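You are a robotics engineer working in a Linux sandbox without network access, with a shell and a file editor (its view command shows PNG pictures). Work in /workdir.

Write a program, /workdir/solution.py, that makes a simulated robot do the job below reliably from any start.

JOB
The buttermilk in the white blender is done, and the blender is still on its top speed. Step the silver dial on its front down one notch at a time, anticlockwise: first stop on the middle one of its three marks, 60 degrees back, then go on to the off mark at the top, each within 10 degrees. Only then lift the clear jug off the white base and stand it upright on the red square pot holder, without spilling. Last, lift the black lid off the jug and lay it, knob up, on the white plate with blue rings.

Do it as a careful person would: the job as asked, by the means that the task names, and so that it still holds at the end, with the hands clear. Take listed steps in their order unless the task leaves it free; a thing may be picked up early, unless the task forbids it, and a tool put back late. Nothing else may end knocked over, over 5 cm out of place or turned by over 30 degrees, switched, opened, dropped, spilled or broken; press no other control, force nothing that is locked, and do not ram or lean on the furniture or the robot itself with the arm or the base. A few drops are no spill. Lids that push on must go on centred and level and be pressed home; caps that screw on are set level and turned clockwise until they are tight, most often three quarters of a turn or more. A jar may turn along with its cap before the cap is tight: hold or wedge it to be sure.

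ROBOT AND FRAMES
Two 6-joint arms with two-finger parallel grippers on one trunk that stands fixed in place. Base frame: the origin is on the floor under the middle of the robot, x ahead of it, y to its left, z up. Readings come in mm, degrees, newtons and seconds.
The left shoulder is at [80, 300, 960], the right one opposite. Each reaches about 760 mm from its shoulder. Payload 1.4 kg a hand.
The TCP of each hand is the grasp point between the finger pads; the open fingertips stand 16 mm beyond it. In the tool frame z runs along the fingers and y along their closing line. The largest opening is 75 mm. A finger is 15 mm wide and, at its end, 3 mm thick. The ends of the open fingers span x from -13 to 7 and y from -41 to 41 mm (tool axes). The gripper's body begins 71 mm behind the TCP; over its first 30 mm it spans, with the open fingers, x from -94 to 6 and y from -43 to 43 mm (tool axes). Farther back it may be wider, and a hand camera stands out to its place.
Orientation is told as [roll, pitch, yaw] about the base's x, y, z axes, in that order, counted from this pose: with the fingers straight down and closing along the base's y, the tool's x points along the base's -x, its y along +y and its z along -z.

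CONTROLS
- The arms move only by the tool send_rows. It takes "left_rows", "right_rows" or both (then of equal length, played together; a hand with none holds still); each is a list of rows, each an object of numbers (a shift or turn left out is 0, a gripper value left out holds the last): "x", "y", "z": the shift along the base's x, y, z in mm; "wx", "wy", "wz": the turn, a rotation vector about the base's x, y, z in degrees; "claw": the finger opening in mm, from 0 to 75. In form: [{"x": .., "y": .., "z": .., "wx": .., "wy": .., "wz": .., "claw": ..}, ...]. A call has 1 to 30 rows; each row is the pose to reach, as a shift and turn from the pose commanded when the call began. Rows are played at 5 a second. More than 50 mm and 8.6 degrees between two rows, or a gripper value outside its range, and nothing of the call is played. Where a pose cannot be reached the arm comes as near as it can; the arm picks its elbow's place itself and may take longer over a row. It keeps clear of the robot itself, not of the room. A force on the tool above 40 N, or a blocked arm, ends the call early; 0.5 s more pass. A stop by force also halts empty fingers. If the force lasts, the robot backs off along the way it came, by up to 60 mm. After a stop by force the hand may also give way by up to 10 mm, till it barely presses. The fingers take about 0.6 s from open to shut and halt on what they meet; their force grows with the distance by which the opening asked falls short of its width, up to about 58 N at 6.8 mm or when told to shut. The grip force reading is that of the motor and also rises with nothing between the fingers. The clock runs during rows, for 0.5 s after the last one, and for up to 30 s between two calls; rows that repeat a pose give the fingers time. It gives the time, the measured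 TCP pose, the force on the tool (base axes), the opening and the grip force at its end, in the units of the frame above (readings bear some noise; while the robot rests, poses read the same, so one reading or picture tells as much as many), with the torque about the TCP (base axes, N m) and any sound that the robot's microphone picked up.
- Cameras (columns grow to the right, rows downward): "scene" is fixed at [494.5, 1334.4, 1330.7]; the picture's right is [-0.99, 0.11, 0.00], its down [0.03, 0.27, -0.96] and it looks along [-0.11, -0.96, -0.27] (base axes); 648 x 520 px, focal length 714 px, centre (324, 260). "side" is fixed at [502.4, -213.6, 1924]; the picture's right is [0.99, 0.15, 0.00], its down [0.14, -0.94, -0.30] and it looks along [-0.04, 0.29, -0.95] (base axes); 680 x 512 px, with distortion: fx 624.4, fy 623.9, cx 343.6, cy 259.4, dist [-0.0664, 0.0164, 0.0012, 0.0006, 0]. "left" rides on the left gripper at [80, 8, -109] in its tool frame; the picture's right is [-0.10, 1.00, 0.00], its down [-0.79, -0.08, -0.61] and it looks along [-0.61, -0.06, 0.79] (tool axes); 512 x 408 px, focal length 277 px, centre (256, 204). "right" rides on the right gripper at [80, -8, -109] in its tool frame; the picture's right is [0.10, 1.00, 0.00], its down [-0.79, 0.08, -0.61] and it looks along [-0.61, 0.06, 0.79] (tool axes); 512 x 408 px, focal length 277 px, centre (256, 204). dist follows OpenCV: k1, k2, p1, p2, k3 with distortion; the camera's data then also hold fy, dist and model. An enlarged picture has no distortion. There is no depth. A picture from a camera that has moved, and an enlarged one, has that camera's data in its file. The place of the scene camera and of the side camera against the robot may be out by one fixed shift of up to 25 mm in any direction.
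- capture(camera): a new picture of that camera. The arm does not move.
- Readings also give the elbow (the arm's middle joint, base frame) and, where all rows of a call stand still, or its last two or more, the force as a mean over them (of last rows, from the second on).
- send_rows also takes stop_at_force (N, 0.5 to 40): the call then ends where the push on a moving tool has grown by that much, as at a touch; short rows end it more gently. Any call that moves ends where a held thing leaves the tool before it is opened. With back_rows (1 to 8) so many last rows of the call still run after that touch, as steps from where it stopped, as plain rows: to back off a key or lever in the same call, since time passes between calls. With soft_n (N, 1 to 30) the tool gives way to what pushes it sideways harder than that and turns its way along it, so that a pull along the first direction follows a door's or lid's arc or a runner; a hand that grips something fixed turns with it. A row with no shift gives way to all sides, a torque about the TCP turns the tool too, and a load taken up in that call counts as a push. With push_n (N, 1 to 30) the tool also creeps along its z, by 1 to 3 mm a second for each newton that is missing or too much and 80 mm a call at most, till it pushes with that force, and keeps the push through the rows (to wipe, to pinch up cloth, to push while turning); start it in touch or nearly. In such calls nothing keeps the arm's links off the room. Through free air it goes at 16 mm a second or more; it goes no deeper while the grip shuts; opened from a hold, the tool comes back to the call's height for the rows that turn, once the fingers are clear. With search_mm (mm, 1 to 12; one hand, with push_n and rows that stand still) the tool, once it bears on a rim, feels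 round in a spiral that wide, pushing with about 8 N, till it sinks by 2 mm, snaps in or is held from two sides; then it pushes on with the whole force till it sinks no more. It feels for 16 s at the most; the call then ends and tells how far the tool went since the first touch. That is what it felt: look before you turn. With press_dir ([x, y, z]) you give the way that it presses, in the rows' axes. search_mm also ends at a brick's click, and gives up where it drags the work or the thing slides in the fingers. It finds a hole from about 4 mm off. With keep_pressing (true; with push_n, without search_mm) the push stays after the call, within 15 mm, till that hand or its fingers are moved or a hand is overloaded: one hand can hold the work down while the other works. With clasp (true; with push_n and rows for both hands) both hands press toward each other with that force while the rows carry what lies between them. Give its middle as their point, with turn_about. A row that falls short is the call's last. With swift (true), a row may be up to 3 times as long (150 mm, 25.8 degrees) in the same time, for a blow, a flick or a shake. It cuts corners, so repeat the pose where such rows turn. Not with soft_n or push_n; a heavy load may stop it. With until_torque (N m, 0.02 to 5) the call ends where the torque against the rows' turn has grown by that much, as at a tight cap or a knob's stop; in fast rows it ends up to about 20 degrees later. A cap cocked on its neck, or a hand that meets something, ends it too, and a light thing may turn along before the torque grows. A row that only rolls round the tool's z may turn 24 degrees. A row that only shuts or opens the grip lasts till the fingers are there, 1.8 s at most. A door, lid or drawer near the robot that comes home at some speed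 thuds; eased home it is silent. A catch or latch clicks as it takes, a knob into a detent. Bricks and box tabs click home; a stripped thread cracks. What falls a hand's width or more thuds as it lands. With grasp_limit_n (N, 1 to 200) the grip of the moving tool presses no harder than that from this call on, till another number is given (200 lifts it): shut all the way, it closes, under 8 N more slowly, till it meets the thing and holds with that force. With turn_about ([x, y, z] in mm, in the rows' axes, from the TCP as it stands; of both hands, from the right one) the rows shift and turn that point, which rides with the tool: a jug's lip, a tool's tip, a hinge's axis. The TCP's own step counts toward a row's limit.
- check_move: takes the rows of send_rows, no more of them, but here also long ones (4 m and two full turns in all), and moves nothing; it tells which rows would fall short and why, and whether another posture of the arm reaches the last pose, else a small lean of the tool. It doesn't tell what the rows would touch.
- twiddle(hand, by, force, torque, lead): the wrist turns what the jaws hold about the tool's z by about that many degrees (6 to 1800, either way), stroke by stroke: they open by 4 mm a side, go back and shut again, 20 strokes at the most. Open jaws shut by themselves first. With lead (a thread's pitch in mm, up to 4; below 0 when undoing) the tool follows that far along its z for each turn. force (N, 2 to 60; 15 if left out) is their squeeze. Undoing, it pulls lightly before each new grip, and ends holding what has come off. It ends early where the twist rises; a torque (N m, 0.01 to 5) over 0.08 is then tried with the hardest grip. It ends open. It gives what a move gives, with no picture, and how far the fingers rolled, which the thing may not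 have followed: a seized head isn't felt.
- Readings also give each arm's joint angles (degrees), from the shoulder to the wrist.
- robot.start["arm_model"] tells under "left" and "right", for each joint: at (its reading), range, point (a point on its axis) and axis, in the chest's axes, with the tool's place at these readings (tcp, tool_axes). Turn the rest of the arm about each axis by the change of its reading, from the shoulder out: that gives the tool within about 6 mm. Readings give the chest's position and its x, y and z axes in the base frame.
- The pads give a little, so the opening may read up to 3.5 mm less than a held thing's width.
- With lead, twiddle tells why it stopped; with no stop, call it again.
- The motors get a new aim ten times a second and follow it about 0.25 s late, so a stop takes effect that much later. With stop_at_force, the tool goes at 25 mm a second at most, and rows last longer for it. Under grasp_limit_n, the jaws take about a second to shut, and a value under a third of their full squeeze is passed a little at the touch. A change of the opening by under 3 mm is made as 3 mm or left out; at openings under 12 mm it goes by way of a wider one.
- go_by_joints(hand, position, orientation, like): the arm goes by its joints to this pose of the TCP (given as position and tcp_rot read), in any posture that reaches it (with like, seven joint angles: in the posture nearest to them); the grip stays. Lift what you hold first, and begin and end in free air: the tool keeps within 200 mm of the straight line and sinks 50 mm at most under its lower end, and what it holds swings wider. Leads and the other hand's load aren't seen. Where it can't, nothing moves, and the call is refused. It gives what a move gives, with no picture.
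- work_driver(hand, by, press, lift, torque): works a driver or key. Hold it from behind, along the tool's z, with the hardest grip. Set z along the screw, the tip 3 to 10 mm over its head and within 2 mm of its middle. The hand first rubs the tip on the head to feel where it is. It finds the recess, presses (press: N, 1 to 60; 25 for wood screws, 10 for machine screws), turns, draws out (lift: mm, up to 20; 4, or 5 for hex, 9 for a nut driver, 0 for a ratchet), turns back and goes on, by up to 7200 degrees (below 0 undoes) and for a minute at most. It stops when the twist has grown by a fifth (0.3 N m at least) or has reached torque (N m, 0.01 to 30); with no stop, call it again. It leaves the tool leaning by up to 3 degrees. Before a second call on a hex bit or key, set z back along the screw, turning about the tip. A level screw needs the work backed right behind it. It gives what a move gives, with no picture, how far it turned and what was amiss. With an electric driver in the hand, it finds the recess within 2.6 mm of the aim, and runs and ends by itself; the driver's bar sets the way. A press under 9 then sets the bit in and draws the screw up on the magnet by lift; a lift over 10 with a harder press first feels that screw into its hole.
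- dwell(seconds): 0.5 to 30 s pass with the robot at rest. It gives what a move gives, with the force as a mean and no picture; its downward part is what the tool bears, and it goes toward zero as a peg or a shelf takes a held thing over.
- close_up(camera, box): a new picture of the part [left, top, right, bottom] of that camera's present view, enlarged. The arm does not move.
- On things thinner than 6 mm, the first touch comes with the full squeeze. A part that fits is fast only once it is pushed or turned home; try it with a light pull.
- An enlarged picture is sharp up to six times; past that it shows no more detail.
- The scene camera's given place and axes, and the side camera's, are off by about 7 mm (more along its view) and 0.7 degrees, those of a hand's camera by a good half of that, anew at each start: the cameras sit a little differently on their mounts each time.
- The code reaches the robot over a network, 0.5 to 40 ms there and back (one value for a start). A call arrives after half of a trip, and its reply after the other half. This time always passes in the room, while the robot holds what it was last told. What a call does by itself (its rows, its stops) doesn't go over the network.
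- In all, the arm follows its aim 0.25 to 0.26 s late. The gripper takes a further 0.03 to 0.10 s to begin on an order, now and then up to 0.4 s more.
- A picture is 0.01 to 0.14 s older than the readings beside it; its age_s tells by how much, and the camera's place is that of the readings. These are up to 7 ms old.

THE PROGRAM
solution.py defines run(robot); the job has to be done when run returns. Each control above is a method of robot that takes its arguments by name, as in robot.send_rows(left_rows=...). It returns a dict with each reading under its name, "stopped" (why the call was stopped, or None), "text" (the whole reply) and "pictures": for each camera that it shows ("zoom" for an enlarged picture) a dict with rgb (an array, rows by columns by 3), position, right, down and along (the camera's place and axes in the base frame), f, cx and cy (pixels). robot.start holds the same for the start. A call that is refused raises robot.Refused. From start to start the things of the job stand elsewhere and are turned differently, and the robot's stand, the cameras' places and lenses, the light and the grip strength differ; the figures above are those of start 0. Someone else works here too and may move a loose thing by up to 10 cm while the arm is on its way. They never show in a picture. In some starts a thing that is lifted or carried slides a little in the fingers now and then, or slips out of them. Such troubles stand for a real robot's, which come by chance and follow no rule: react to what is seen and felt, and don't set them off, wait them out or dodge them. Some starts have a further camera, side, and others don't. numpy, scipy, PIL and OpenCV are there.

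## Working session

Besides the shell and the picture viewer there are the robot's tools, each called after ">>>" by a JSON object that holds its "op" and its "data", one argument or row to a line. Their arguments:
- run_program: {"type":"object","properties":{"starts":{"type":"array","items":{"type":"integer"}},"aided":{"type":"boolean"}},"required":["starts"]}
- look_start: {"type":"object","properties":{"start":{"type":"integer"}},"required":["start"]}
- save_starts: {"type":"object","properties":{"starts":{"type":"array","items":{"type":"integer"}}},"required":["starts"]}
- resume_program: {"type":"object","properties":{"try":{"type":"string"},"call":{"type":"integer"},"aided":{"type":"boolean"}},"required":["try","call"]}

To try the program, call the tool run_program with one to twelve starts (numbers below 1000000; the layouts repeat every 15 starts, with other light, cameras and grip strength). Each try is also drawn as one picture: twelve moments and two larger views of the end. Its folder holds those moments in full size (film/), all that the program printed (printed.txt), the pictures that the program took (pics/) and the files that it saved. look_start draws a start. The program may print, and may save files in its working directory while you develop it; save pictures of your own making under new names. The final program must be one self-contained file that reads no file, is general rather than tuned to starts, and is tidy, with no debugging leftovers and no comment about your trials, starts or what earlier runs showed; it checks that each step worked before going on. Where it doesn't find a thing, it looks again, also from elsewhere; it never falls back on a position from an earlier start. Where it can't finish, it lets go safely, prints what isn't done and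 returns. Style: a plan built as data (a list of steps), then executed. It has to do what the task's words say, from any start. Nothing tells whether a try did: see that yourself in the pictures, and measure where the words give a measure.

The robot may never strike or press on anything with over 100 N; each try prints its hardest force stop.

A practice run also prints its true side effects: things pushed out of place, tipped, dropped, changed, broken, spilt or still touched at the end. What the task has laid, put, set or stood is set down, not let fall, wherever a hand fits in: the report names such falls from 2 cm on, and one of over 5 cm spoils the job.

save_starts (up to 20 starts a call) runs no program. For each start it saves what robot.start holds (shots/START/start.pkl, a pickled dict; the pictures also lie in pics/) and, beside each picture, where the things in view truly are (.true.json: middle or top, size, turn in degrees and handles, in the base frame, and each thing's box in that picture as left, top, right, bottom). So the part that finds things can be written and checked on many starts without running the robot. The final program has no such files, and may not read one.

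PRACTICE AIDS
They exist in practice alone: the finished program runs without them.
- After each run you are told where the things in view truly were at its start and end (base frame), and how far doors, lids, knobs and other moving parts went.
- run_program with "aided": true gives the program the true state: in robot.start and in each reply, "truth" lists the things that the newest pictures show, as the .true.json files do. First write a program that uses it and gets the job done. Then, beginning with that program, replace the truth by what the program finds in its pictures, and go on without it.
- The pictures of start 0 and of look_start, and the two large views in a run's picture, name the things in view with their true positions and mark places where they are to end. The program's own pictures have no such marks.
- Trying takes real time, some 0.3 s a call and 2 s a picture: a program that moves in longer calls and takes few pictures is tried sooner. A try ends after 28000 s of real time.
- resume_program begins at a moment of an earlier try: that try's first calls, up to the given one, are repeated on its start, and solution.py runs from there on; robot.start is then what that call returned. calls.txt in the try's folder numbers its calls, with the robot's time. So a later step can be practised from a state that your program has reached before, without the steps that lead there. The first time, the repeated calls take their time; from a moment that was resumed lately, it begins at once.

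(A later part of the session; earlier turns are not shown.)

>>> {"op": "run_program", "data": {
  "starts": [63,64,65,66,67,68,69,70,71,72,73,74]
}}

```text
start 63: the program ran to its end; ended at 187 s after 188 calls; force stops 0; side effects: none; picture: runs/037_start63/film.png
truly, at the start (base frame, mm): mixer grinder speed dial middle [577.0, -110.0, 885.0], turned to 120.0 degrees (shut 0.0, open 120.0); blender jug middle [670.0, -135.0, 1053.0], turned -90.0 degrees; pot holder middle [509.0, 65.0, 806.0], turned 96.0 degrees; blender lid middle [670.0, -110.0, 1162.0], turned -90.0 degrees; dinner plate middle [302.0, 303.0, 812.0], turned 177.0 degrees; tongs middle [515.0, 375.0, 815.0], turned -87.0 degrees; chilli middle [450.0, -150.0, 810.0], turned -80.0 degrees; chilli middle [485.0, -150.0, 810.0], turned -88.0 degrees; chilli middle [520.0, -150.0, 810.0], turned -96.0 degrees; oil spoon middle [565.0, 450.0, 807.0], turned 82.0 degrees; dish cloth middle [303.0, -53.0, 801.0], its own corners [[224.0, 32.0, 801.0], [219.0, -127.0, 801.0], [378.0, -134.0, 801.0], [383.0, 25.0, 801.0]], 100% lying open; cinnamon jar middle [685.0, 255.0, 923.0], turned 180.0 degrees; lid middle [685.0, 255.0, 957.0], turned 180.0 degrees; mixer grinder middle [670.0, -110.0, 875.0], turned -90.0 degrees; wooden spatula middle [687.0, 456.0, 869.0], turned -178.0 degrees; paprika jar middle [690.0, 255.0, 1045.0], turned 180.0 degrees
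truly, at the end (base frame, mm): mixer grinder speed dial middle [577.0, -110.0, 885.0], turned to 0.1 degrees (shut 0.0, open 120.0); blender jug middle [525.0, 52.0, 912.0], turned -97.0 degrees; pot holder middle [517.0, 72.0, 806.0], turned 96.0 degrees; blender lid middle [311.0, 310.0, 822.0], turned -37.0 degrees; dinner plate middle [302.0, 303.0, 812.0], turned 177.0 degrees; tongs middle [515.0, 375.0, 815.0], turned -87.0 degrees; lid middle [690.0, 255.0, 1079.0], turned 180.0 degrees; chilli middle [450.0, -150.0, 810.0], turned -80.0 degrees; paprika jar middle [690.0, 255.0, 1045.0], turned 180.0 degrees; chilli middle [485.0, -150.0, 810.0], turned -88.0 degrees; lid middle [685.0, 255.0, 957.0], turned 180.0 degrees; chilli middle [520.0, -150.0, 810.0], turned -96.0 degrees; cinnamon jar middle [685.0, 255.0, 923.0], turned 180.0 degrees; dish cloth middle [303.0, -53.0, 801.0], its own corners [[224.0, 32.0, 801.0], [219.0, -127.0, 801.0], [378.0, -134.0, 801.0], [383.0, 25.0, 801.0]], 100% lying open; oil spoon middle [565.0, 450.0, 807.0], turned 82.0 degrees; lid middle [722.0, 387.0, 940.0], turned -72.0 degrees
truly, parts that move: mixer grinder speed dial turns from 0 (shut) to 120 (open) degrees: 120 at the start, 0.1 to 120 on the way, 0.1 at the end; kitchen scale tare button slides from 0 (shut) to 2 (open) mm: -0 at the start, -0 to -0 on the way, -0 at the end; mixer grinder drive turns from 0 (shut) to 180 (open) degrees: 125065 at the start, 125065 to 125065 on the way, 125065 at the end
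Done.

start 64: the program ran to its end; ended at 181 s after 180 calls; force stops 0; side effects: none; picture: runs/037_start64/film.png
truly, at the start (base frame, mm): mixer grinder speed dial middle [627.0, -110.0, 885.0], turned to 120.0 degrees (shut 0.0, open 120.0); blender jug middle [720.0, -135.0, 1053.0], turned -90.0 degrees; pot holder middle [530.0, 21.0, 806.0], turned 170.0 degrees; blender lid middle [720.0, -110.0, 1162.0], turned -90.0 degrees; dinner plate middle [390.0, 260.0, 812.0], turned -90.0 degrees; chilli middle [500.0, -150.0, 810.0], turned -80.0 degrees; tongs middle [565.0, 375.0, 815.0], turned -87.0 degrees; chilli middle [535.0, -150.0, 810.0], turned -88.0 degrees; chilli middle [570.0, -150.0, 810.0], turned -96.0 degrees; dish cloth middle [353.0, -53.0, 801.0], its own corners [[274.0, 32.0, 801.0], [269.0, -127.0, 801.0], [428.0, -134.0, 801.0], [433.0, 25.0, 801.0]], 100% lying open; oil spoon middle [615.0, 450.0, 807.0], turned 82.0 degrees; chutney bowl middle [500.0, 650.0, 820.0], turned -90.0 degrees; top right drawers drawer middle [491.0, 0.0, 688.0], slid to 0.0 (shut 0.0, open 475.0); mixer grinder middle [720.0, -110.0, 875.0], turned -90.0 degrees; wooden spatula middle [737.0, 456.0, 869.0], turned -178.0 degrees; paprika jar middle [740.0, 255.0, 1045.0], turned 180.0 degrees
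truly, at the end (base frame, mm): mixer grinder speed dial middle [627.0, -110.0, 885.0], turned to 0.0 degrees (shut 0.0, open 120.0); blender jug middle [542.0, 15.0, 913.0], turned -83.0 degrees; pot holder middle [534.0, 23.0, 806.0], turned 170.0 degrees; blender lid middle [400.0, 259.0, 822.0], turned -82.0 degrees; dinner plate middle [390.0, 260.0, 812.0], turned -90.0 degrees; chilli middle [500.0, -150.0, 810.0], turned -80.0 degrees; tongs middle [565.0, 375.0, 815.0], turned -87.0 degrees; chilli middle [535.0, -150.0, 810.0], turned -88.0 degrees; dish cloth middle [353.0, -53.0, 801.0], its own corners [[274.0, 32.0, 801.0], [269.0, -127.0, 801.0], [428.0, -134.0, 801.0], [433.0, 25.0, 801.0]], 100% lying open; chilli middle [570.0, -150.0, 810.0], turned -96.0 degrees; paprika jar middle [740.0, 255.0, 1045.0], turned 180.0 degrees; oil spoon middle [615.0, 450.0, 807.0], turned 82.0 degrees
truly, parts that move: mixer grinder speed dial turns from 0 (shut) to 120 (open) degrees: 120 at the start, 0 to 120 on the way, 0 at the end; top right drawers drawer slides from 0 (shut) to 475 (open) mm: 0 at the start, 0 to 0 on the way, 0 at the end; kitchen scale tare button slides from 0 (shut) to 2 (open) mm: -0 at the start, -0 to -0 on the way, -0 at the end; mixer grinder drive turns from 0 (shut) to 180 (open) degrees: 121330 at the start, 121330 to 121330 on the way, 121330 at the end
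Done.

start 65: the program ran to its end; ended at 221 s after 223 calls; force stops 0; side effects: none; picture: runs/037_start65/film.png
truly, at the start (base frame, mm): mixer grinder speed dial middle [627.0, -60.0, 885.0], turned to 120.0 degrees (shut 0.0, open 120.0); blender jug middle [720.0, -85.0, 1053.0], turned -90.0 degrees; pot holder middle [530.0, 100.0, 806.0], turned -90.0 degrees; blender lid middle [720.0, -60.0, 1162.0], turned -90.0 degrees; dinner plate middle [370.0, 422.0, 812.0], turned 5.0 degrees; tongs middle [565.0, 425.0, 815.0], turned -87.0 degrees; chilli middle [500.0, -100.0, 810.0], turned -80.0 degrees; chilli middle [535.0, -100.0, 810.0], turned -88.0 degrees; chilli middle [570.0, -100.0, 810.0], turned -96.0 degrees; dish cloth middle [353.0, -3.0, 801.0], its own corners [[274.0, 82.0, 801.0], [269.0, -77.0, 801.0], [428.0, -84.0, 801.0], [433.0, 75.0, 801.0]], 100% lying open; oil spoon middle [615.0, 500.0, 807.0], turned 82.0 degrees; top right drawers drawer middle [491.0, 50.0, 688.0], slid to 0.0 (shut 0.0, open 475.0); cinnamon jar middle [735.0, 305.0, 923.0], turned 180.0 degrees; lid middle [735.0, 305.0, 957.0], turned 180.0 degrees; paprika jar middle [740.0, 305.0, 1045.0], turned 180.0 degrees; lid middle [740.0, 305.0, 1079.0], turned 180.0 degrees
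truly, at the end (base frame, mm): mixer grinder speed dial middle [627.0, -60.0, 885.0], turned to 0.2 degrees (shut 0.0, open 120.0); blender jug middle [511.0, 116.0, 912.0], turned -159.0 degrees; pot holder middle [541.0, 111.0, 806.0], turned -90.0 degrees; blender lid middle [368.0, 423.0, 822.0], turned -117.0 degrees; dinner plate middle [370.0, 422.0, 812.0], turned 5.0 degrees; tongs middle [565.0, 425.0, 815.0], turned -87.0 degrees; lid middle [740.0, 305.0, 1079.0], turned 180.0 degrees; chilli middle [500.0, -100.0, 810.0], turned -80.0 degrees; paprika jar middle [740.0, 305.0, 1045.0], turned 180.0 degrees; chilli middle [535.0, -100.0, 810.0], turned -88.0 degrees; lid middle [735.0, 305.0, 957.0], turned 180.0 degrees; chilli middle [570.0, -100.0, 810.0], turned -96.0 degrees; cinnamon jar middle [735.0, 305.0, 923.0], turned 180.0 degrees; dish cloth middle [353.0, -3.0, 801.0], its own corners [[274.0, 82.0, 801.0], [269.0, -77.0, 801.0], [428.0, -84.0, 801.0], [433.0, 75.0, 801.0]], 100% lying open
truly, parts that move: mixer grinder speed dial turns from 0 (shut) to 120 (open) degrees: 120 at the start, 0.2 to 120 on the way, 0.2 at the end; top right drawers drawer slides from 0 (shut) to 475 (open) mm: 0 at the start, 0 to 0 on the way, 0 at the end; kitchen scale tare button slides from 0 (shut) to 2 (open) mm: -0 at the start, -0 to -0 on the way, -0 at the end; mixer grinder drive turns from 0 (shut) to 180 (open) degrees: 123766 at the start, 123766 to 123766 on the way, 123766 at the end
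Done.

start 66: the program ran to its end; ended at 186 s after 186 calls; force stops 0; side effects: none; picture: runs/037_start66/film.png
truly, at the start (base frame, mm): mixer grinder speed dial middle [577.0, -60.0, 885.0], turned to 120.0 degrees (shut 0.0, open 120.0); blender jug middle [670.0, -85.0, 1053.0], turned -90.0 degrees; pot holder middle [512.0, 119.0, 806.0], turned 0.0 degrees; blender lid middle [670.0, -60.0, 1162.0], turned -90.0 degrees; dinner plate middle [331.0, 369.0, 812.0], turned 0.0 degrees; tongs middle [515.0, 425.0, 815.0], turned -87.0 degrees; chilli middle [450.0, -100.0, 810.0], turned -80.0 degrees; chilli middle [485.0, -100.0, 810.0], turned -88.0 degrees; chilli middle [520.0, -100.0, 810.0], turned -96.0 degrees; cinnamon jar middle [685.0, 305.0, 923.0], turned 180.0 degrees; oil spoon middle [565.0, 500.0, 807.0], turned 82.0 degrees; lid middle [685.0, 305.0, 957.0], turned 180.0 degrees; top right drawers drawer middle [441.0, 50.0, 688.0], slid to 0.0 (shut 0.0, open 475.0); dish cloth middle [303.0, -3.0, 801.0], its own corners [[224.0, 82.0, 801.0], [219.0, -77.0, 801.0], [378.0, -84.0, 801.0], [383.0, 75.0, 801.0]], 100% lying open; paprika jar middle [690.0, 305.0, 1045.0], turned 180.0 degrees; lid middle [690.0, 305.0, 1079.0], turned 180.0 degrees
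truly, at the end (base frame, mm): mixer grinder speed dial middle [577.0, -60.0, 885.0], turned to 0.5 degrees (shut 0.0, open 120.0); blender jug middle [524.0, 91.0, 912.0], turned -85.0 degrees; pot holder middle [519.0, 127.0, 806.0], turned 1.0 degrees; blender lid middle [335.0, 371.0, 822.0], turned -57.0 degrees; dinner plate middle [331.0, 369.0, 812.0], turned 1.0 degrees; lid middle [690.0, 305.0, 1079.0], turned 180.0 degrees; paprika jar middle [690.0, 305.0, 1045.0], turned 180.0 degrees; tongs middle [515.0, 425.0, 815.0], turned -87.0 degrees; chilli middle [450.0, -100.0, 810.0], turned -80.0 degrees; lid middle [685.0, 305.0, 957.0], turned 180.0 degrees; chilli middle [485.0, -100.0, 810.0], turned -88.0 degrees; cinnamon jar middle [685.0, 305.0, 923.0], turned 180.0 degrees; chilli middle [520.0, -100.0, 810.0], turned -96.0 degrees; oil spoon middle [565.0, 500.0, 807.0], turned 82.0 degrees; lid middle [722.0, 437.0, 940.0], turned -72.0 degrees; dish cloth middle [303.0, -3.0, 801.0], its own corners [[224.0, 82.0, 801.0], [219.0, -77.0, 801.0], [378.0, -84.0, 801.0], [383.0, 75.0, 801.0]], 100% lying open
truly, parts that move: mixer grinder speed dial turns from 0 (shut) to 120 (open) degrees: 120 at the start, 0.5 to 120 on the way, 0.5 at the end; top right drawers drawer slides from 0 (shut) to 475 (open) mm: 0 at the start, 0 to 0 on the way, 0 at the end; kitchen scale tare button slides from 0 (shut) to 2 (open) mm: -0 at the start, -0 to -0 on the way, -0 at the end; mixer grinder drive turns from 0 (shut) to 180 (open) degrees: 120248 at the start, 120248 to 120248 on the way, 120248 at the end
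Done.

start 67: the program ran to its end; ended at 190 s after 188 calls; force stops 0; side effects: none; picture: runs/037_start67/film.png
truly, at the start (base frame, mm): mixer grinder speed dial middle [577.0, -60.0, 885.0], turned to 120.0 degrees (shut 0.0, open 120.0); blender jug middle [670.0, -85.0, 1053.0], turned -90.0 degrees; pot holder middle [547.0, 127.0, 806.0], turned 177.0 degrees; blender lid middle [670.0, -60.0, 1162.0], turned -90.0 degrees; dinner plate middle [310.0, 386.0, 812.0], turned 102.0 degrees; tongs middle [515.0, 425.0, 815.0], turned -87.0 degrees; chilli middle [450.0, -100.0, 810.0], turned -80.0 degrees; chilli middle [485.0, -100.0, 810.0], turned -88.0 degrees; chilli middle [520.0, -100.0, 810.0], turned -96.0 degrees; cinnamon jar middle [685.0, 305.0, 923.0], turned 180.0 degrees; oil spoon middle [565.0, 500.0, 807.0], turned 82.0 degrees; lid middle [685.0, 305.0, 957.0], turned 180.0 degrees; dish cloth middle [303.0, -3.0, 801.0], its own corners [[224.0, 82.0, 801.0], [219.0, -77.0, 801.0], [378.0, -84.0, 801.0], [383.0, 75.0, 801.0]], 100% lying open; paprika jar middle [690.0, 305.0, 1045.0], turned 180.0 degrees; lid middle [690.0, 305.0, 1079.0], turned 180.0 degrees; oil jar middle [722.0, 437.0, 874.0], turned -72.0 degrees
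truly, at the end (base frame, mm): mixer grinder speed dial middle [577.0, -60.0, 885.0], turned to 0.2 degrees (shut 0.0, open 120.0); blender jug middle [551.0, 118.0, 913.0], turned -108.0 degrees; pot holder middle [553.0, 130.0, 806.0], turned 177.0 degrees; blender lid middle [319.0, 386.0, 822.0], turned -31.0 degrees; dinner plate middle [310.0, 386.0, 812.0], turned 102.0 degrees; lid middle [690.0, 305.0, 1079.0], turned 180.0 degrees; tongs middle [515.0, 425.0, 815.0], turned -87.0 degrees; paprika jar middle [690.0, 305.0, 1045.0], turned 180.0 degrees; lid middle [685.0, 305.0, 957.0], turned 180.0 degrees; chilli middle [450.0, -100.0, 810.0], turned -80.0 degrees; chilli middle [485.0, -100.0, 810.0], turned -88.0 degrees; cinnamon jar middle [685.0, 305.0, 923.0], turned 180.0 degrees; chilli middle [520.0, -100.0, 810.0], turned -96.0 degrees; oil spoon middle [565.0, 500.0, 807.0], turned 82.0 degrees; lid middle [722.0, 437.0, 940.0], turned -72.0 degrees; dish cloth middle [303.0, -3.0, 801.0], its own corners [[224.0, 82.0, 801.0], [219.0, -77.0, 801.0], [378.0, -84.0, 801.0], [383.0, 75.0, 801.0]], 100% lying open
truly, parts that move: mixer grinder speed dial turns from 0 (shut) to 120 (open) degrees: 120 at the start, 0.2 to 120 on the way, 0.2 at the end; kitchen scale tare button slides from 0 (shut) to 2 (open) mm: -0 at the start, -0 to -0 on the way, -0 at the end; mixer grinder drive turns from 0 (shut) to 180 (open) degrees: 125353 at the start, 125353 to 125353 on the way, 125353 at the end
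Done.

start 68: the program ran to its end; ended at 193 s after 196 calls; force stops 0; side effects: none; picture: runs/037_start68/film.png
truly, at the start (base frame, mm): mixer grinder speed dial middle [577.0, -10.0, 885.0], turned to 120.0 degrees (shut 0.0, open 120.0); blender jug middle [670.0, -35.0, 1053.0], turned -90.0 degrees; pot holder middle [480.0, 150.0, 806.0], turned -90.0 degrees; blender lid middle [670.0, -10.0, 1162.0], turned -90.0 degrees; dinner plate middle [300.0, 396.0, 812.0], turned 1.0 degrees; tongs middle [515.0, 475.0, 815.0], turned -87.0 degrees; chilli middle [450.0, -50.0, 810.0], turned -80.0 degrees; chilli middle [485.0, -50.0, 810.0], turned -88.0 degrees; dish cloth middle [303.0, 47.0, 801.0], its own corners [[224.0, 132.0, 801.0], [219.0, -27.0, 801.0], [378.0, -34.0, 801.0], [383.0, 125.0, 801.0]], 100% lying open; chilli middle [520.0, -50.0, 810.0], turned -96.0 degrees; oil spoon middle [565.0, 550.0, 807.0], turned 82.0 degrees; paprika jar middle [690.0, 355.0, 1045.0], turned 180.0 degrees; kitchen scale tare button middle [694.0, 140.0, 819.0], slid to -0.0 (shut 0.0, open 2.0); turmeric jar middle [765.0, 355.0, 923.0], turned 180.0 degrees; oil jar middle [722.0, 487.0, 874.0], turned -72.0 degrees; lid middle [722.0, 487.0, 940.0], turned -72.0 degrees
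truly, at the end (base frame, mm): mixer grinder speed dial middle [577.0, -10.0, 885.0], turned to 0.4 degrees (shut 0.0, open 120.0); blender jug middle [482.0, 139.0, 913.0], turned -67.0 degrees; pot holder middle [484.0, 154.0, 806.0], turned -89.0 degrees; blender lid middle [301.0, 404.0, 822.0], turned 5.0 degrees; dinner plate middle [300.0, 396.0, 812.0], turned 0.0 degrees; paprika jar middle [690.0, 355.0, 1045.0], turned 180.0 degrees; tongs middle [515.0, 475.0, 815.0], turned -87.0 degrees; dish cloth middle [303.0, 47.0, 801.0], its own corners [[224.0, 132.0, 801.0], [219.0, -27.0, 801.0], [378.0, -34.0, 801.0], [383.0, 125.0, 801.0]], 100% lying open; chilli middle [450.0, -50.0, 810.0], turned -80.0 degrees; chilli middle [485.0, -50.0, 810.0], turned -88.0 degrees; chilli middle [520.0, -50.0, 810.0], turned -96.0 degrees; lid middle [722.0, 487.0, 940.0], turned -72.0 degrees
truly, parts that move: mixer grinder speed dial turns from 0 (shut) to 120 (open) degrees: 120 at the start, 0.4 to 120 on the way, 0.4 at the end; kitchen scale tare button slides from 0 (shut) to 2 (open) mm: -0 at the start, -0 to -0 on the way, -0 at the end; second right drawers drawer slides from 0 (shut) to 475 (open) mm: 0 at the start, 0 to 0 on the way, 0 at the end; mixer grinder drive turns from 0 (shut) to 180 (open) degrees: 119348 at the start, 119348 to 119348 on the way, 119348 at the end; right pot cupboard door turns from 0 (shut) to 108 (open) degrees: 0 at the start, 0 to 0 on the way, 0 at the end
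Done.

start 69: the program ran to its end; ended at 191 s after 194 calls; force stops 0; side effects: none; picture: runs/037_start69/film.png
truly, at the start (base frame, mm): mixer grinder speed dial middle [577.0, -60.0, 885.0], turned to 120.0 degrees (shut 0.0, open 120.0); blender jug middle [670.0, -85.0, 1053.0], turned -90.0 degrees; pot holder middle [508.0, 133.0, 806.0], turned 85.0 degrees; blender lid middle [670.0, -60.0, 1162.0], turned -90.0 degrees; dinner plate middle [313.0, 403.0, 812.0], turned 11.0 degrees; tongs middle [515.0, 425.0, 815.0], turned -87.0 degrees; chilli middle [450.0, -100.0, 810.0], turned -80.0 degrees; chilli middle [485.0, -100.0, 810.0], turned -88.0 degrees; chilli middle [520.0, -100.0, 810.0], turned -96.0 degrees; oil spoon middle [565.0, 500.0, 807.0], turned 82.0 degrees; dish cloth middle [303.0, -3.0, 801.0], its own corners [[224.0, 82.0, 801.0], [219.0, -77.0, 801.0], [378.0, -84.0, 801.0], [383.0, 75.0, 801.0]], 100% lying open; oil jar middle [722.0, 437.0, 874.0], turned -72.0 degrees; wooden spatula middle [687.0, 506.0, 869.0], turned -178.0 degrees; lid middle [722.0, 437.0, 940.0], turned -72.0 degrees; mixer grinder middle [670.0, -60.0, 875.0], turned -90.0 degrees; kitchen scale tare button middle [694.0, 90.0, 819.0], slid to -0.0 (shut 0.0, open 2.0)
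truly, at the end (base frame, mm): mixer grinder speed dial middle [577.0, -60.0, 885.0], turned to 0.1 degrees (shut 0.0, open 120.0); blender jug middle [542.0, 113.0, 912.0], turned -88.0 degrees; pot holder middle [512.0, 137.0, 806.0], turned 86.0 degrees; blender lid middle [321.0, 404.0, 822.0], turned -90.0 degrees; dinner plate middle [313.0, 403.0, 812.0], turned 11.0 degrees; tongs middle [515.0, 425.0, 815.0], turned -87.0 degrees; chilli middle [450.0, -100.0, 810.0], turned -80.0 degrees; chilli middle [485.0, -100.0, 810.0], turned -88.0 degrees; chilli middle [520.0, -100.0, 810.0], turned -96.0 degrees; oil spoon middle [565.0, 500.0, 807.0], turned 82.0 degrees; lid middle [722.0, 437.0, 940.0], turned -72.0 degrees; dish cloth middle [303.0, -3.0, 801.0], its own corners [[224.0, 82.0, 801.0], [219.0, -77.0, 801.0], [378.0, -84.0, 801.0], [383.0, 75.0, 801.0]], 100% lying open
truly, parts that move: mixer grinder speed dial turns from 0 (shut) to 120 (open) degrees: 120 at the start, 0.1 to 120 on the way, 0.1 at the end; kitchen scale tare button slides from 0 (shut) to 2 (open) mm: -0 at the start, -0 to -0 on the way, -0 at the end; mixer grinder drive turns from 0 (shut) to 180 (open) degrees: 124640 at the start, 124640 to 124640 on the way, 124640 at the end; spice rack drawer slides from 0 (shut) to 70 (open) mm: 0 at the start, 0 to 0 on the way, 0 at the end; right burner knob turns from 0 (shut) to 170 (open) degrees: 0 at the start, 0 to 0 on the way, 0 at the end
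Done.

start 70: the program ran to its end; ended at 183 s after 185 calls; force stops 0; side effects: none; picture: runs/037_start70/film.png
truly, at the start (base frame, mm): mixer grinder speed dial middle [577.0, -60.0, 885.0], turned to 120.0 degrees (shut 0.0, open 120.0); blender jug middle [670.0, -85.0, 1053.0], turned -90.0 degrees; pot holder middle [521.0, 151.0, 806.0], turned 91.0 degrees; blender lid middle [670.0, -60.0, 1162.0], turned -90.0 degrees; dinner plate middle [319.0, 403.0, 812.0], turned -177.0 degrees; tongs middle [515.0, 425.0, 815.0], turned -87.0 degrees; chilli middle [450.0, -100.0, 810.0], turned -80.0 degrees; chilli middle [485.0, -100.0, 810.0], turned -88.0 degrees; chilli middle [520.0, -100.0, 810.0], turned -96.0 degrees; cinnamon jar middle [685.0, 305.0, 923.0], turned 180.0 degrees; oil spoon middle [565.0, 500.0, 807.0], turned 82.0 degrees; lid middle [685.0, 305.0, 957.0], turned 180.0 degrees; dish cloth middle [303.0, -3.0, 801.0], its own corners [[224.0, 82.0, 801.0], [219.0, -77.0, 801.0], [378.0, -84.0, 801.0], [383.0, 75.0, 801.0]], 100% lying open; paprika jar middle [690.0, 305.0, 1045.0], turned 180.0 degrees; lid middle [690.0, 305.0, 1079.0], turned 180.0 degrees; oil jar middle [722.0, 437.0, 874.0], turned -72.0 degrees
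truly, at the end (base frame, mm): mixer grinder speed dial middle [577.0, -60.0, 885.0], turned to 0.4 degrees (shut 0.0, open 120.0); blender jug middle [542.0, 133.0, 912.0], turned -88.0 degrees; pot holder middle [525.0, 155.0, 806.0], turned 90.0 degrees; blender lid middle [329.0, 404.0, 822.0], turned -11.0 degrees; dinner plate middle [319.0, 403.0, 812.0], turned -177.0 degrees; lid middle [690.0, 305.0, 1079.0], turned 180.0 degrees; tongs middle [515.0, 425.0, 815.0], turned -87.0 degrees; paprika jar middle [690.0, 305.0, 1045.0], turned 180.0 degrees; lid middle [685.0, 305.0, 957.0], turned 180.0 degrees; chilli middle [450.0, -100.0, 810.0], turned -80.0 degrees; cinnamon jar middle [685.0, 305.0, 923.0], turned 180.0 degrees; chilli middle [485.0, -100.0, 810.0], turned -88.0 degrees; chilli middle [520.0, -100.0, 810.0], turned -96.0 degrees; oil spoon middle [565.0, 500.0, 807.0], turned 82.0 degrees; lid middle [722.0, 437.0, 940.0], turned -72.0 degrees; dish cloth middle [303.0, -3.0, 801.0], its own corners [[224.0, 82.0, 801.0], [219.0, -77.0, 801.0], [378.0, -84.0, 801.0], [383.0, 75.0, 801.0]], 100% lying open
truly, parts that move: mixer grinder speed dial turns from 0 (shut) to 120 (open) degrees: 120 at the start, 0.4 to 120 on the way, 0.4 at the end; kitchen scale tare button slides from 0 (shut) to 2 (open) mm: -0 at the start, -0 to -0 on the way, -0 at the end; mixer grinder drive turns from 0 (shut) to 180 (open) degrees: 120106 at the start, 120106 to 120106 on the way, 120106 at the end
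Done.

start 71: the program ran to its end; ended at 181 s after 179 calls; force stops 0; side effects: none; picture: runs/037_start71/film.png
truly, at the start (base frame, mm): mixer grinder speed dial middle [577.0, -60.0, 885.0], turned to 120.0 degrees (shut 0.0, open 120.0); blender jug middle [670.0, -85.0, 1053.0], turned -90.0 degrees; pot holder middle [480.0, 100.0, 806.0], turned -90.0 degrees; blender lid middle [670.0, -60.0, 1162.0], turned -90.0 degrees; dinner plate middle [334.0, 324.0, 812.0], turned 87.0 degrees; tongs middle [515.0, 425.0, 815.0], turned -87.0 degrees; chilli middle [450.0, -100.0, 810.0], turned -80.0 degrees; chilli middle [485.0, -100.0, 810.0], turned -88.0 degrees; chilli middle [520.0, -100.0, 810.0], turned -96.0 degrees; oil spoon middle [565.0, 500.0, 807.0], turned 82.0 degrees; dish cloth middle [303.0, -3.0, 801.0], its own corners [[224.0, 82.0, 801.0], [219.0, -77.0, 801.0], [378.0, -84.0, 801.0], [383.0, 75.0, 801.0]], 100% lying open; top right drawers drawer middle [441.0, 50.0, 688.0], slid to 0.0 (shut 0.0, open 475.0); oil jar middle [722.0, 437.0, 874.0], turned -72.0 degrees; lid middle [722.0, 437.0, 940.0], turned -72.0 degrees; wooden spatula middle [687.0, 506.0, 869.0], turned -178.0 degrees; mixer grinder middle [670.0, -60.0, 875.0], turned -90.0 degrees
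truly, at the end (base frame, mm): mixer grinder speed dial middle [577.0, -60.0, 885.0], turned to 0.0 degrees (shut 0.0, open 120.0); blender jug middle [492.0, 83.0, 913.0], turned -66.0 degrees; pot holder middle [487.0, 106.0, 806.0], turned -89.0 degrees; blender lid middle [342.0, 328.0, 822.0], turned -37.0 degrees; dinner plate middle [334.0, 324.0, 812.0], turned 87.0 degrees; tongs middle [515.0, 425.0, 815.0], turned -87.0 degrees; chilli middle [450.0, -100.0, 810.0], turned -80.0 degrees; chilli middle [485.0, -100.0, 810.0], turned -88.0 degrees; chilli middle [520.0, -100.0, 810.0], turned -96.0 degrees; oil spoon middle [565.0, 500.0, 807.0], turned 82.0 degrees; lid middle [722.0, 437.0, 940.0], turned -72.0 degrees; dish cloth middle [303.0, -3.0, 801.0], its own corners [[224.0, 82.0, 801.0], [219.0, -77.0, 801.0], [378.0, -84.0, 801.0], [383.0, 75.0, 801.0]], 100% lying open; black pepper jar middle [780.0, 305.0, 1045.0], turned 180.0 degrees; mixer grinder drive middle [670.0, -60.0, 946.0], turned to 123847.9 degrees (shut 0.0, open 180.0)
truly, parts that move: mixer grinder speed dial turns from 0 (shut) to 120 (open) degrees: 120 at the start, -0 to 120 on the way, 0 at the end; top right drawers drawer slides from 0 (shut) to 475 (open) mm: 0 at the start, 0 to 0 on the way, 0 at the end; kitchen scale tare button slides from 0 (shut) to 2 (open) mm: -0 at the start, -0 to -0 on the way, -0 at the end; mixer grinder drive turns from 0 (shut) to 180 (open) degrees: 123848 at the start, 123848 to 123848 on the way, 123848 at the end
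Done.

start 72: the program ran to its end; ended at 192 s after 197 calls; force stops 0; side effects: none; picture: runs/037_start72/film.png
truly, at the start (base frame, mm): mixer grinder speed dial middle [577.0, -60.0, 885.0], turned to 120.0 degrees (shut 0.0, open 120.0); blender jug middle [670.0, -85.0, 1053.0], turned -90.0 degrees; pot holder middle [479.0, 63.0, 806.0], turned 100.0 degrees; blender lid middle [670.0, -60.0, 1162.0], turned -90.0 degrees; dinner plate middle [309.0, 328.0, 812.0], turned -83.0 degrees; tongs middle [515.0, 425.0, 815.0], turned -87.0 degrees; chilli middle [450.0, -100.0, 810.0], turned -80.0 degrees; chilli middle [485.0, -100.0, 810.0], turned -88.0 degrees; chilli middle [520.0, -100.0, 810.0], turned -96.0 degrees; cinnamon jar middle [685.0, 305.0, 923.0], turned 180.0 degrees; oil spoon middle [565.0, 500.0, 807.0], turned 82.0 degrees; lid middle [685.0, 305.0, 957.0], turned 180.0 degrees; top right drawers drawer middle [441.0, 50.0, 688.0], slid to 0.0 (shut 0.0, open 475.0); dish cloth middle [303.0, -3.0, 801.0], its own corners [[224.0, 82.0, 801.0], [219.0, -77.0, 801.0], [378.0, -84.0, 801.0], [383.0, 75.0, 801.0]], 100% lying open; paprika jar middle [690.0, 305.0, 1045.0], turned 180.0 degrees; lid middle [690.0, 305.0, 1079.0], turned 180.0 degrees
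truly, at the end (base frame, mm): mixer grinder speed dial middle [577.0, -60.0, 885.0], turned to 0.4 degrees (shut 0.0, open 120.0); blender jug middle [509.0, 44.0, 912.0], turned -87.0 degrees; pot holder middle [486.0, 70.0, 806.0], turned 99.0 degrees; blender lid middle [311.0, 335.0, 822.0], turned -9.0 degrees; dinner plate middle [309.0, 328.0, 812.0], turned -83.0 degrees; lid middle [690.0, 305.0, 1079.0], turned 180.0 degrees; paprika jar middle [690.0, 305.0, 1045.0], turned 180.0 degrees; tongs middle [515.0, 425.0, 815.0], turned -87.0 degrees; lid middle [685.0, 305.0, 957.0], turned 180.0 degrees; chilli middle [450.0, -100.0, 810.0], turned -80.0 degrees; chilli middle [485.0, -100.0, 810.0], turned -88.0 degrees; cinnamon jar middle [685.0, 305.0, 923.0], turned 180.0 degrees; chilli middle [520.0, -100.0, 810.0], turned -96.0 degrees; oil spoon middle [565.0, 500.0, 807.0], turned 82.0 degrees; lid middle [722.0, 437.0, 940.0], turned -72.0 degrees; dish cloth middle [303.0, -3.0, 801.0], its own corners [[224.0, 82.0, 801.0], [219.0, -77.0, 801.0], [378.0, -84.0, 801.0], [383.0, 75.0, 801.0]], 100% lying open
truly, parts that move: mixer grinder speed dial turns from 0 (shut) to 120 (open) degrees: 120 at the start, 0.4 to 120 on the way, 0.4 at the end; top right drawers drawer slides from 0 (shut) to 475 (open) mm: 0 at the start, 0 to 0 on the way, 0 at the end; kitchen scale tare button slides from 0 (shut) to 2 (open) mm: -0 at the start, -0 to -0 on the way, -0 at the end; mixer grinder drive turns from 0 (shut) to 180 (open) degrees: 127777 at the start, 127777 to 127777 on the way, 127777 at the end
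Done.

start 73: the program ran to its end; ended at 441 s after 373 calls; force stops 0; side effects: mixer jug tipped; spilled 117 ml or g; something was spilt; picture: runs/037_start73/film.png
truly, at the start (base frame, mm): mixer grinder speed dial middle [577.0, -60.0, 885.0], turned to 120.0 degrees (shut 0.0, open 120.0); blender jug middle [670.0, -85.0, 1053.0], turned -90.0 degrees; pot holder middle [480.0, 100.0, 806.0], turned -90.0 degrees; blender lid middle [670.0, -60.0, 1162.0], turned -90.0 degrees; dinner plate middle [318.0, 343.0, 812.0], turned 96.0 degrees; tongs middle [515.0, 425.0, 815.0], turned -87.0 degrees; chilli middle [450.0, -100.0, 810.0], turned -80.0 degrees; chilli middle [485.0, -100.0, 810.0], turned -88.0 degrees; chilli middle [520.0, -100.0, 810.0], turned -96.0 degrees; cinnamon jar middle [685.0, 305.0, 923.0], turned 180.0 degrees; oil spoon middle [565.0, 500.0, 807.0], turned 82.0 degrees; dish cloth middle [303.0, -3.0, 801.0], its own corners [[224.0, 82.0, 801.0], [219.0, -77.0, 801.0], [378.0, -84.0, 801.0], [383.0, 75.0, 801.0]], 100% lying open; paprika jar middle [690.0, 305.0, 1045.0], turned 180.0 degrees; oil jar middle [722.0, 437.0, 874.0], turned -72.0 degrees; wooden spatula middle [687.0, 506.0, 869.0], turned -178.0 degrees; lid middle [722.0, 437.0, 940.0], turned -72.0 degrees
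truly, at the end (base frame, mm): mixer grinder speed dial middle [577.0, -60.0, 885.0], turned to -0.0 degrees (shut 0.0, open 120.0); blender jug middle [503.0, 2.0, 876.0], turned -69.0 degrees; pot holder middle [489.0, 123.0, 806.0], turned -84.0 degrees; blender lid middle [751.0, 79.0, 839.0], turned 119.0 degrees; dinner plate middle [318.0, 343.0, 812.0], turned 96.0 degrees; paprika jar middle [690.0, 305.0, 1045.0], turned 180.0 degrees; tongs middle [515.0, 425.0, 815.0], turned -87.0 degrees; cinnamon jar middle [685.0, 305.0, 923.0], turned 180.0 degrees; oil spoon middle [565.0, 500.0, 807.0], turned 82.0 degrees; chilli middle [450.0, -100.0, 810.0], turned -80.0 degrees; lid middle [722.0, 437.0, 940.0], turned -72.0 degrees; chilli middle [485.0, -100.0, 810.0], turned -88.0 degrees; chilli middle [520.0, -100.0, 810.0], turned -96.0 degrees; dish cloth middle [322.0, -5.0, 801.0], its own corners [[264.0, 95.0, 801.0], [224.0, -59.0, 801.0], [377.0, -101.0, 801.0], [414.0, 49.0, 801.0]], 100% lying open; black pepper jar middle [780.0, 305.0, 1045.0], turned 180.0 degrees; tap spout middle [850.0, -561.0, 1132.0], turned to 0.0 degrees (shut 0.0, open 60.0)
truly, parts that move: mixer grinder speed dial turns from 0 (shut) to 120 (open) degrees: 120 at the start, 0 to 120 on the way, -0 at the end; kitchen scale tare button slides from 0 (shut) to 2 (open) mm: -0 at the start, -0 to -0 on the way, -0 at the end; second right drawers drawer slides from 0 (shut) to 475 (open) mm: 0 at the start, 0 to 0 on the way, 0 at the end; mixer grinder drive turns from 0 (shut) to 180 (open) degrees: 121155 at the start, 121155 to 121155 on the way, 121155 at the end; tap spout turns from 0 (shut) to 60 (open) degrees: 0 at the start, 0 to 0 on the way, 0 at the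 end
Looking again: the pot holder has been moved.
Looking again: the jug has come down beside its place.
Looking again: the jug has come down beside its place.
Looking again: the pot holder has been moved.
Trouble: the jug does not come to rest on the pot holder.
Trouble: the right arm stopped: stopped in row 2 (right hand): the arm was blocked; the commanded pose is now the measured one.
Trouble: the jug is nowhere to be seen.
Trouble: the jug is nowhere to be seen.
Trouble: the jug is nowhere to be seen.
Not done: stand the jug on the pot holder; lay the lid on the plate; take the hands clear.

start 74: the program ran to its end; ended at 179 s after 184 calls; force stops 0; side effects: none; picture: runs/037_start74/film.png
truly, at the start (base frame, mm): mixer grinder speed dial middle [577.0, -10.0, 885.0], turned to 120.0 degrees (shut 0.0, open 120.0); blender jug middle [670.0, -35.0, 1053.0], turned -90.0 degrees; pot holder middle [472.0, 119.0, 806.0], turned -90.0 degrees; blender lid middle [670.0, -10.0, 1162.0], turned -90.0 degrees; dinner plate middle [319.0, 387.0, 812.0], turned 94.0 degrees; tongs middle [515.0, 475.0, 815.0], turned -87.0 degrees; chilli middle [450.0, -50.0, 810.0], turned -80.0 degrees; chilli middle [485.0, -50.0, 810.0], turned -88.0 degrees; dish cloth middle [303.0, 47.0, 801.0], its own corners [[224.0, 132.0, 801.0], [219.0, -27.0, 801.0], [378.0, -34.0, 801.0], [383.0, 125.0, 801.0]], 100% lying open; chilli middle [520.0, -50.0, 810.0], turned -96.0 degrees; top right drawers drawer middle [441.0, 100.0, 688.0], slid to 0.0 (shut 0.0, open 475.0); oil spoon middle [565.0, 550.0, 807.0], turned 82.0 degrees; paprika jar middle [690.0, 355.0, 1045.0], turned 180.0 degrees; kitchen scale tare button middle [694.0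, 140.0, 819.0], slid to -0.0 (shut 0.0, open 2.0); turmeric jar middle [765.0, 355.0, 923.0], turned 180.0 degrees; oil jar middle [722.0, 487.0, 874.0], turned -72.0 degrees
truly, at the end (base frame, mm): mixer grinder speed dial middle [577.0, -10.0, 885.0], turned to 0.4 degrees (shut 0.0, open 120.0); blender jug middle [482.0, 105.0, 913.0], turned -67.0 degrees; pot holder middle [479.0, 124.0, 806.0], turned -90.0 degrees; blender lid middle [328.0, 393.0, 822.0], turned -28.0 degrees; dinner plate middle [319.0, 387.0, 812.0], turned 94.0 degrees; paprika jar middle [690.0, 355.0, 1045.0], turned 180.0 degrees; tongs middle [515.0, 475.0, 815.0], turned -87.0 degrees; chilli middle [450.0, -50.0, 810.0], turned -80.0 degrees; dish cloth middle [303.0, 47.0, 801.0], its own corners [[224.0, 132.0, 801.0], [219.0, -27.0, 801.0], [378.0, -34.0, 801.0], [383.0, 125.0, 801.0]], 100% lying open; chilli middle [485.0, -50.0, 810.0], turned -88.0 degrees; chilli middle [520.0, -50.0, 810.0], turned -96.0 degrees
truly, parts that move: mixer grinder speed dial turns from 0 (shut) to 120 (open) degrees: 120 at the start, 0.4 to 120 on the way, 0.4 at the end; top right drawers drawer slides from 0 (shut) to 475 (open) mm: 0 at the start, 0 to 0 on the way, 0 at the end; kitchen scale tare button slides from 0 (shut) to 2 (open) mm: -0 at the start, -0 to -0 on the way, -0 at the end; second right drawers drawer slides from 0 (shut) to 475 (open) mm: 0 at the start, 0 to 0 on the way, 0 at the end; mixer grinder drive turns from 0 (shut) to 180 (open) degrees: 119060 at the start, 119060 to 119060 on the way, 119060 at the end; right pot cupboard door turns from 0 (shut) to 108 (open) degrees: 0 at the start, 0 to 0 on the way, 0 at the end
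Done.
```

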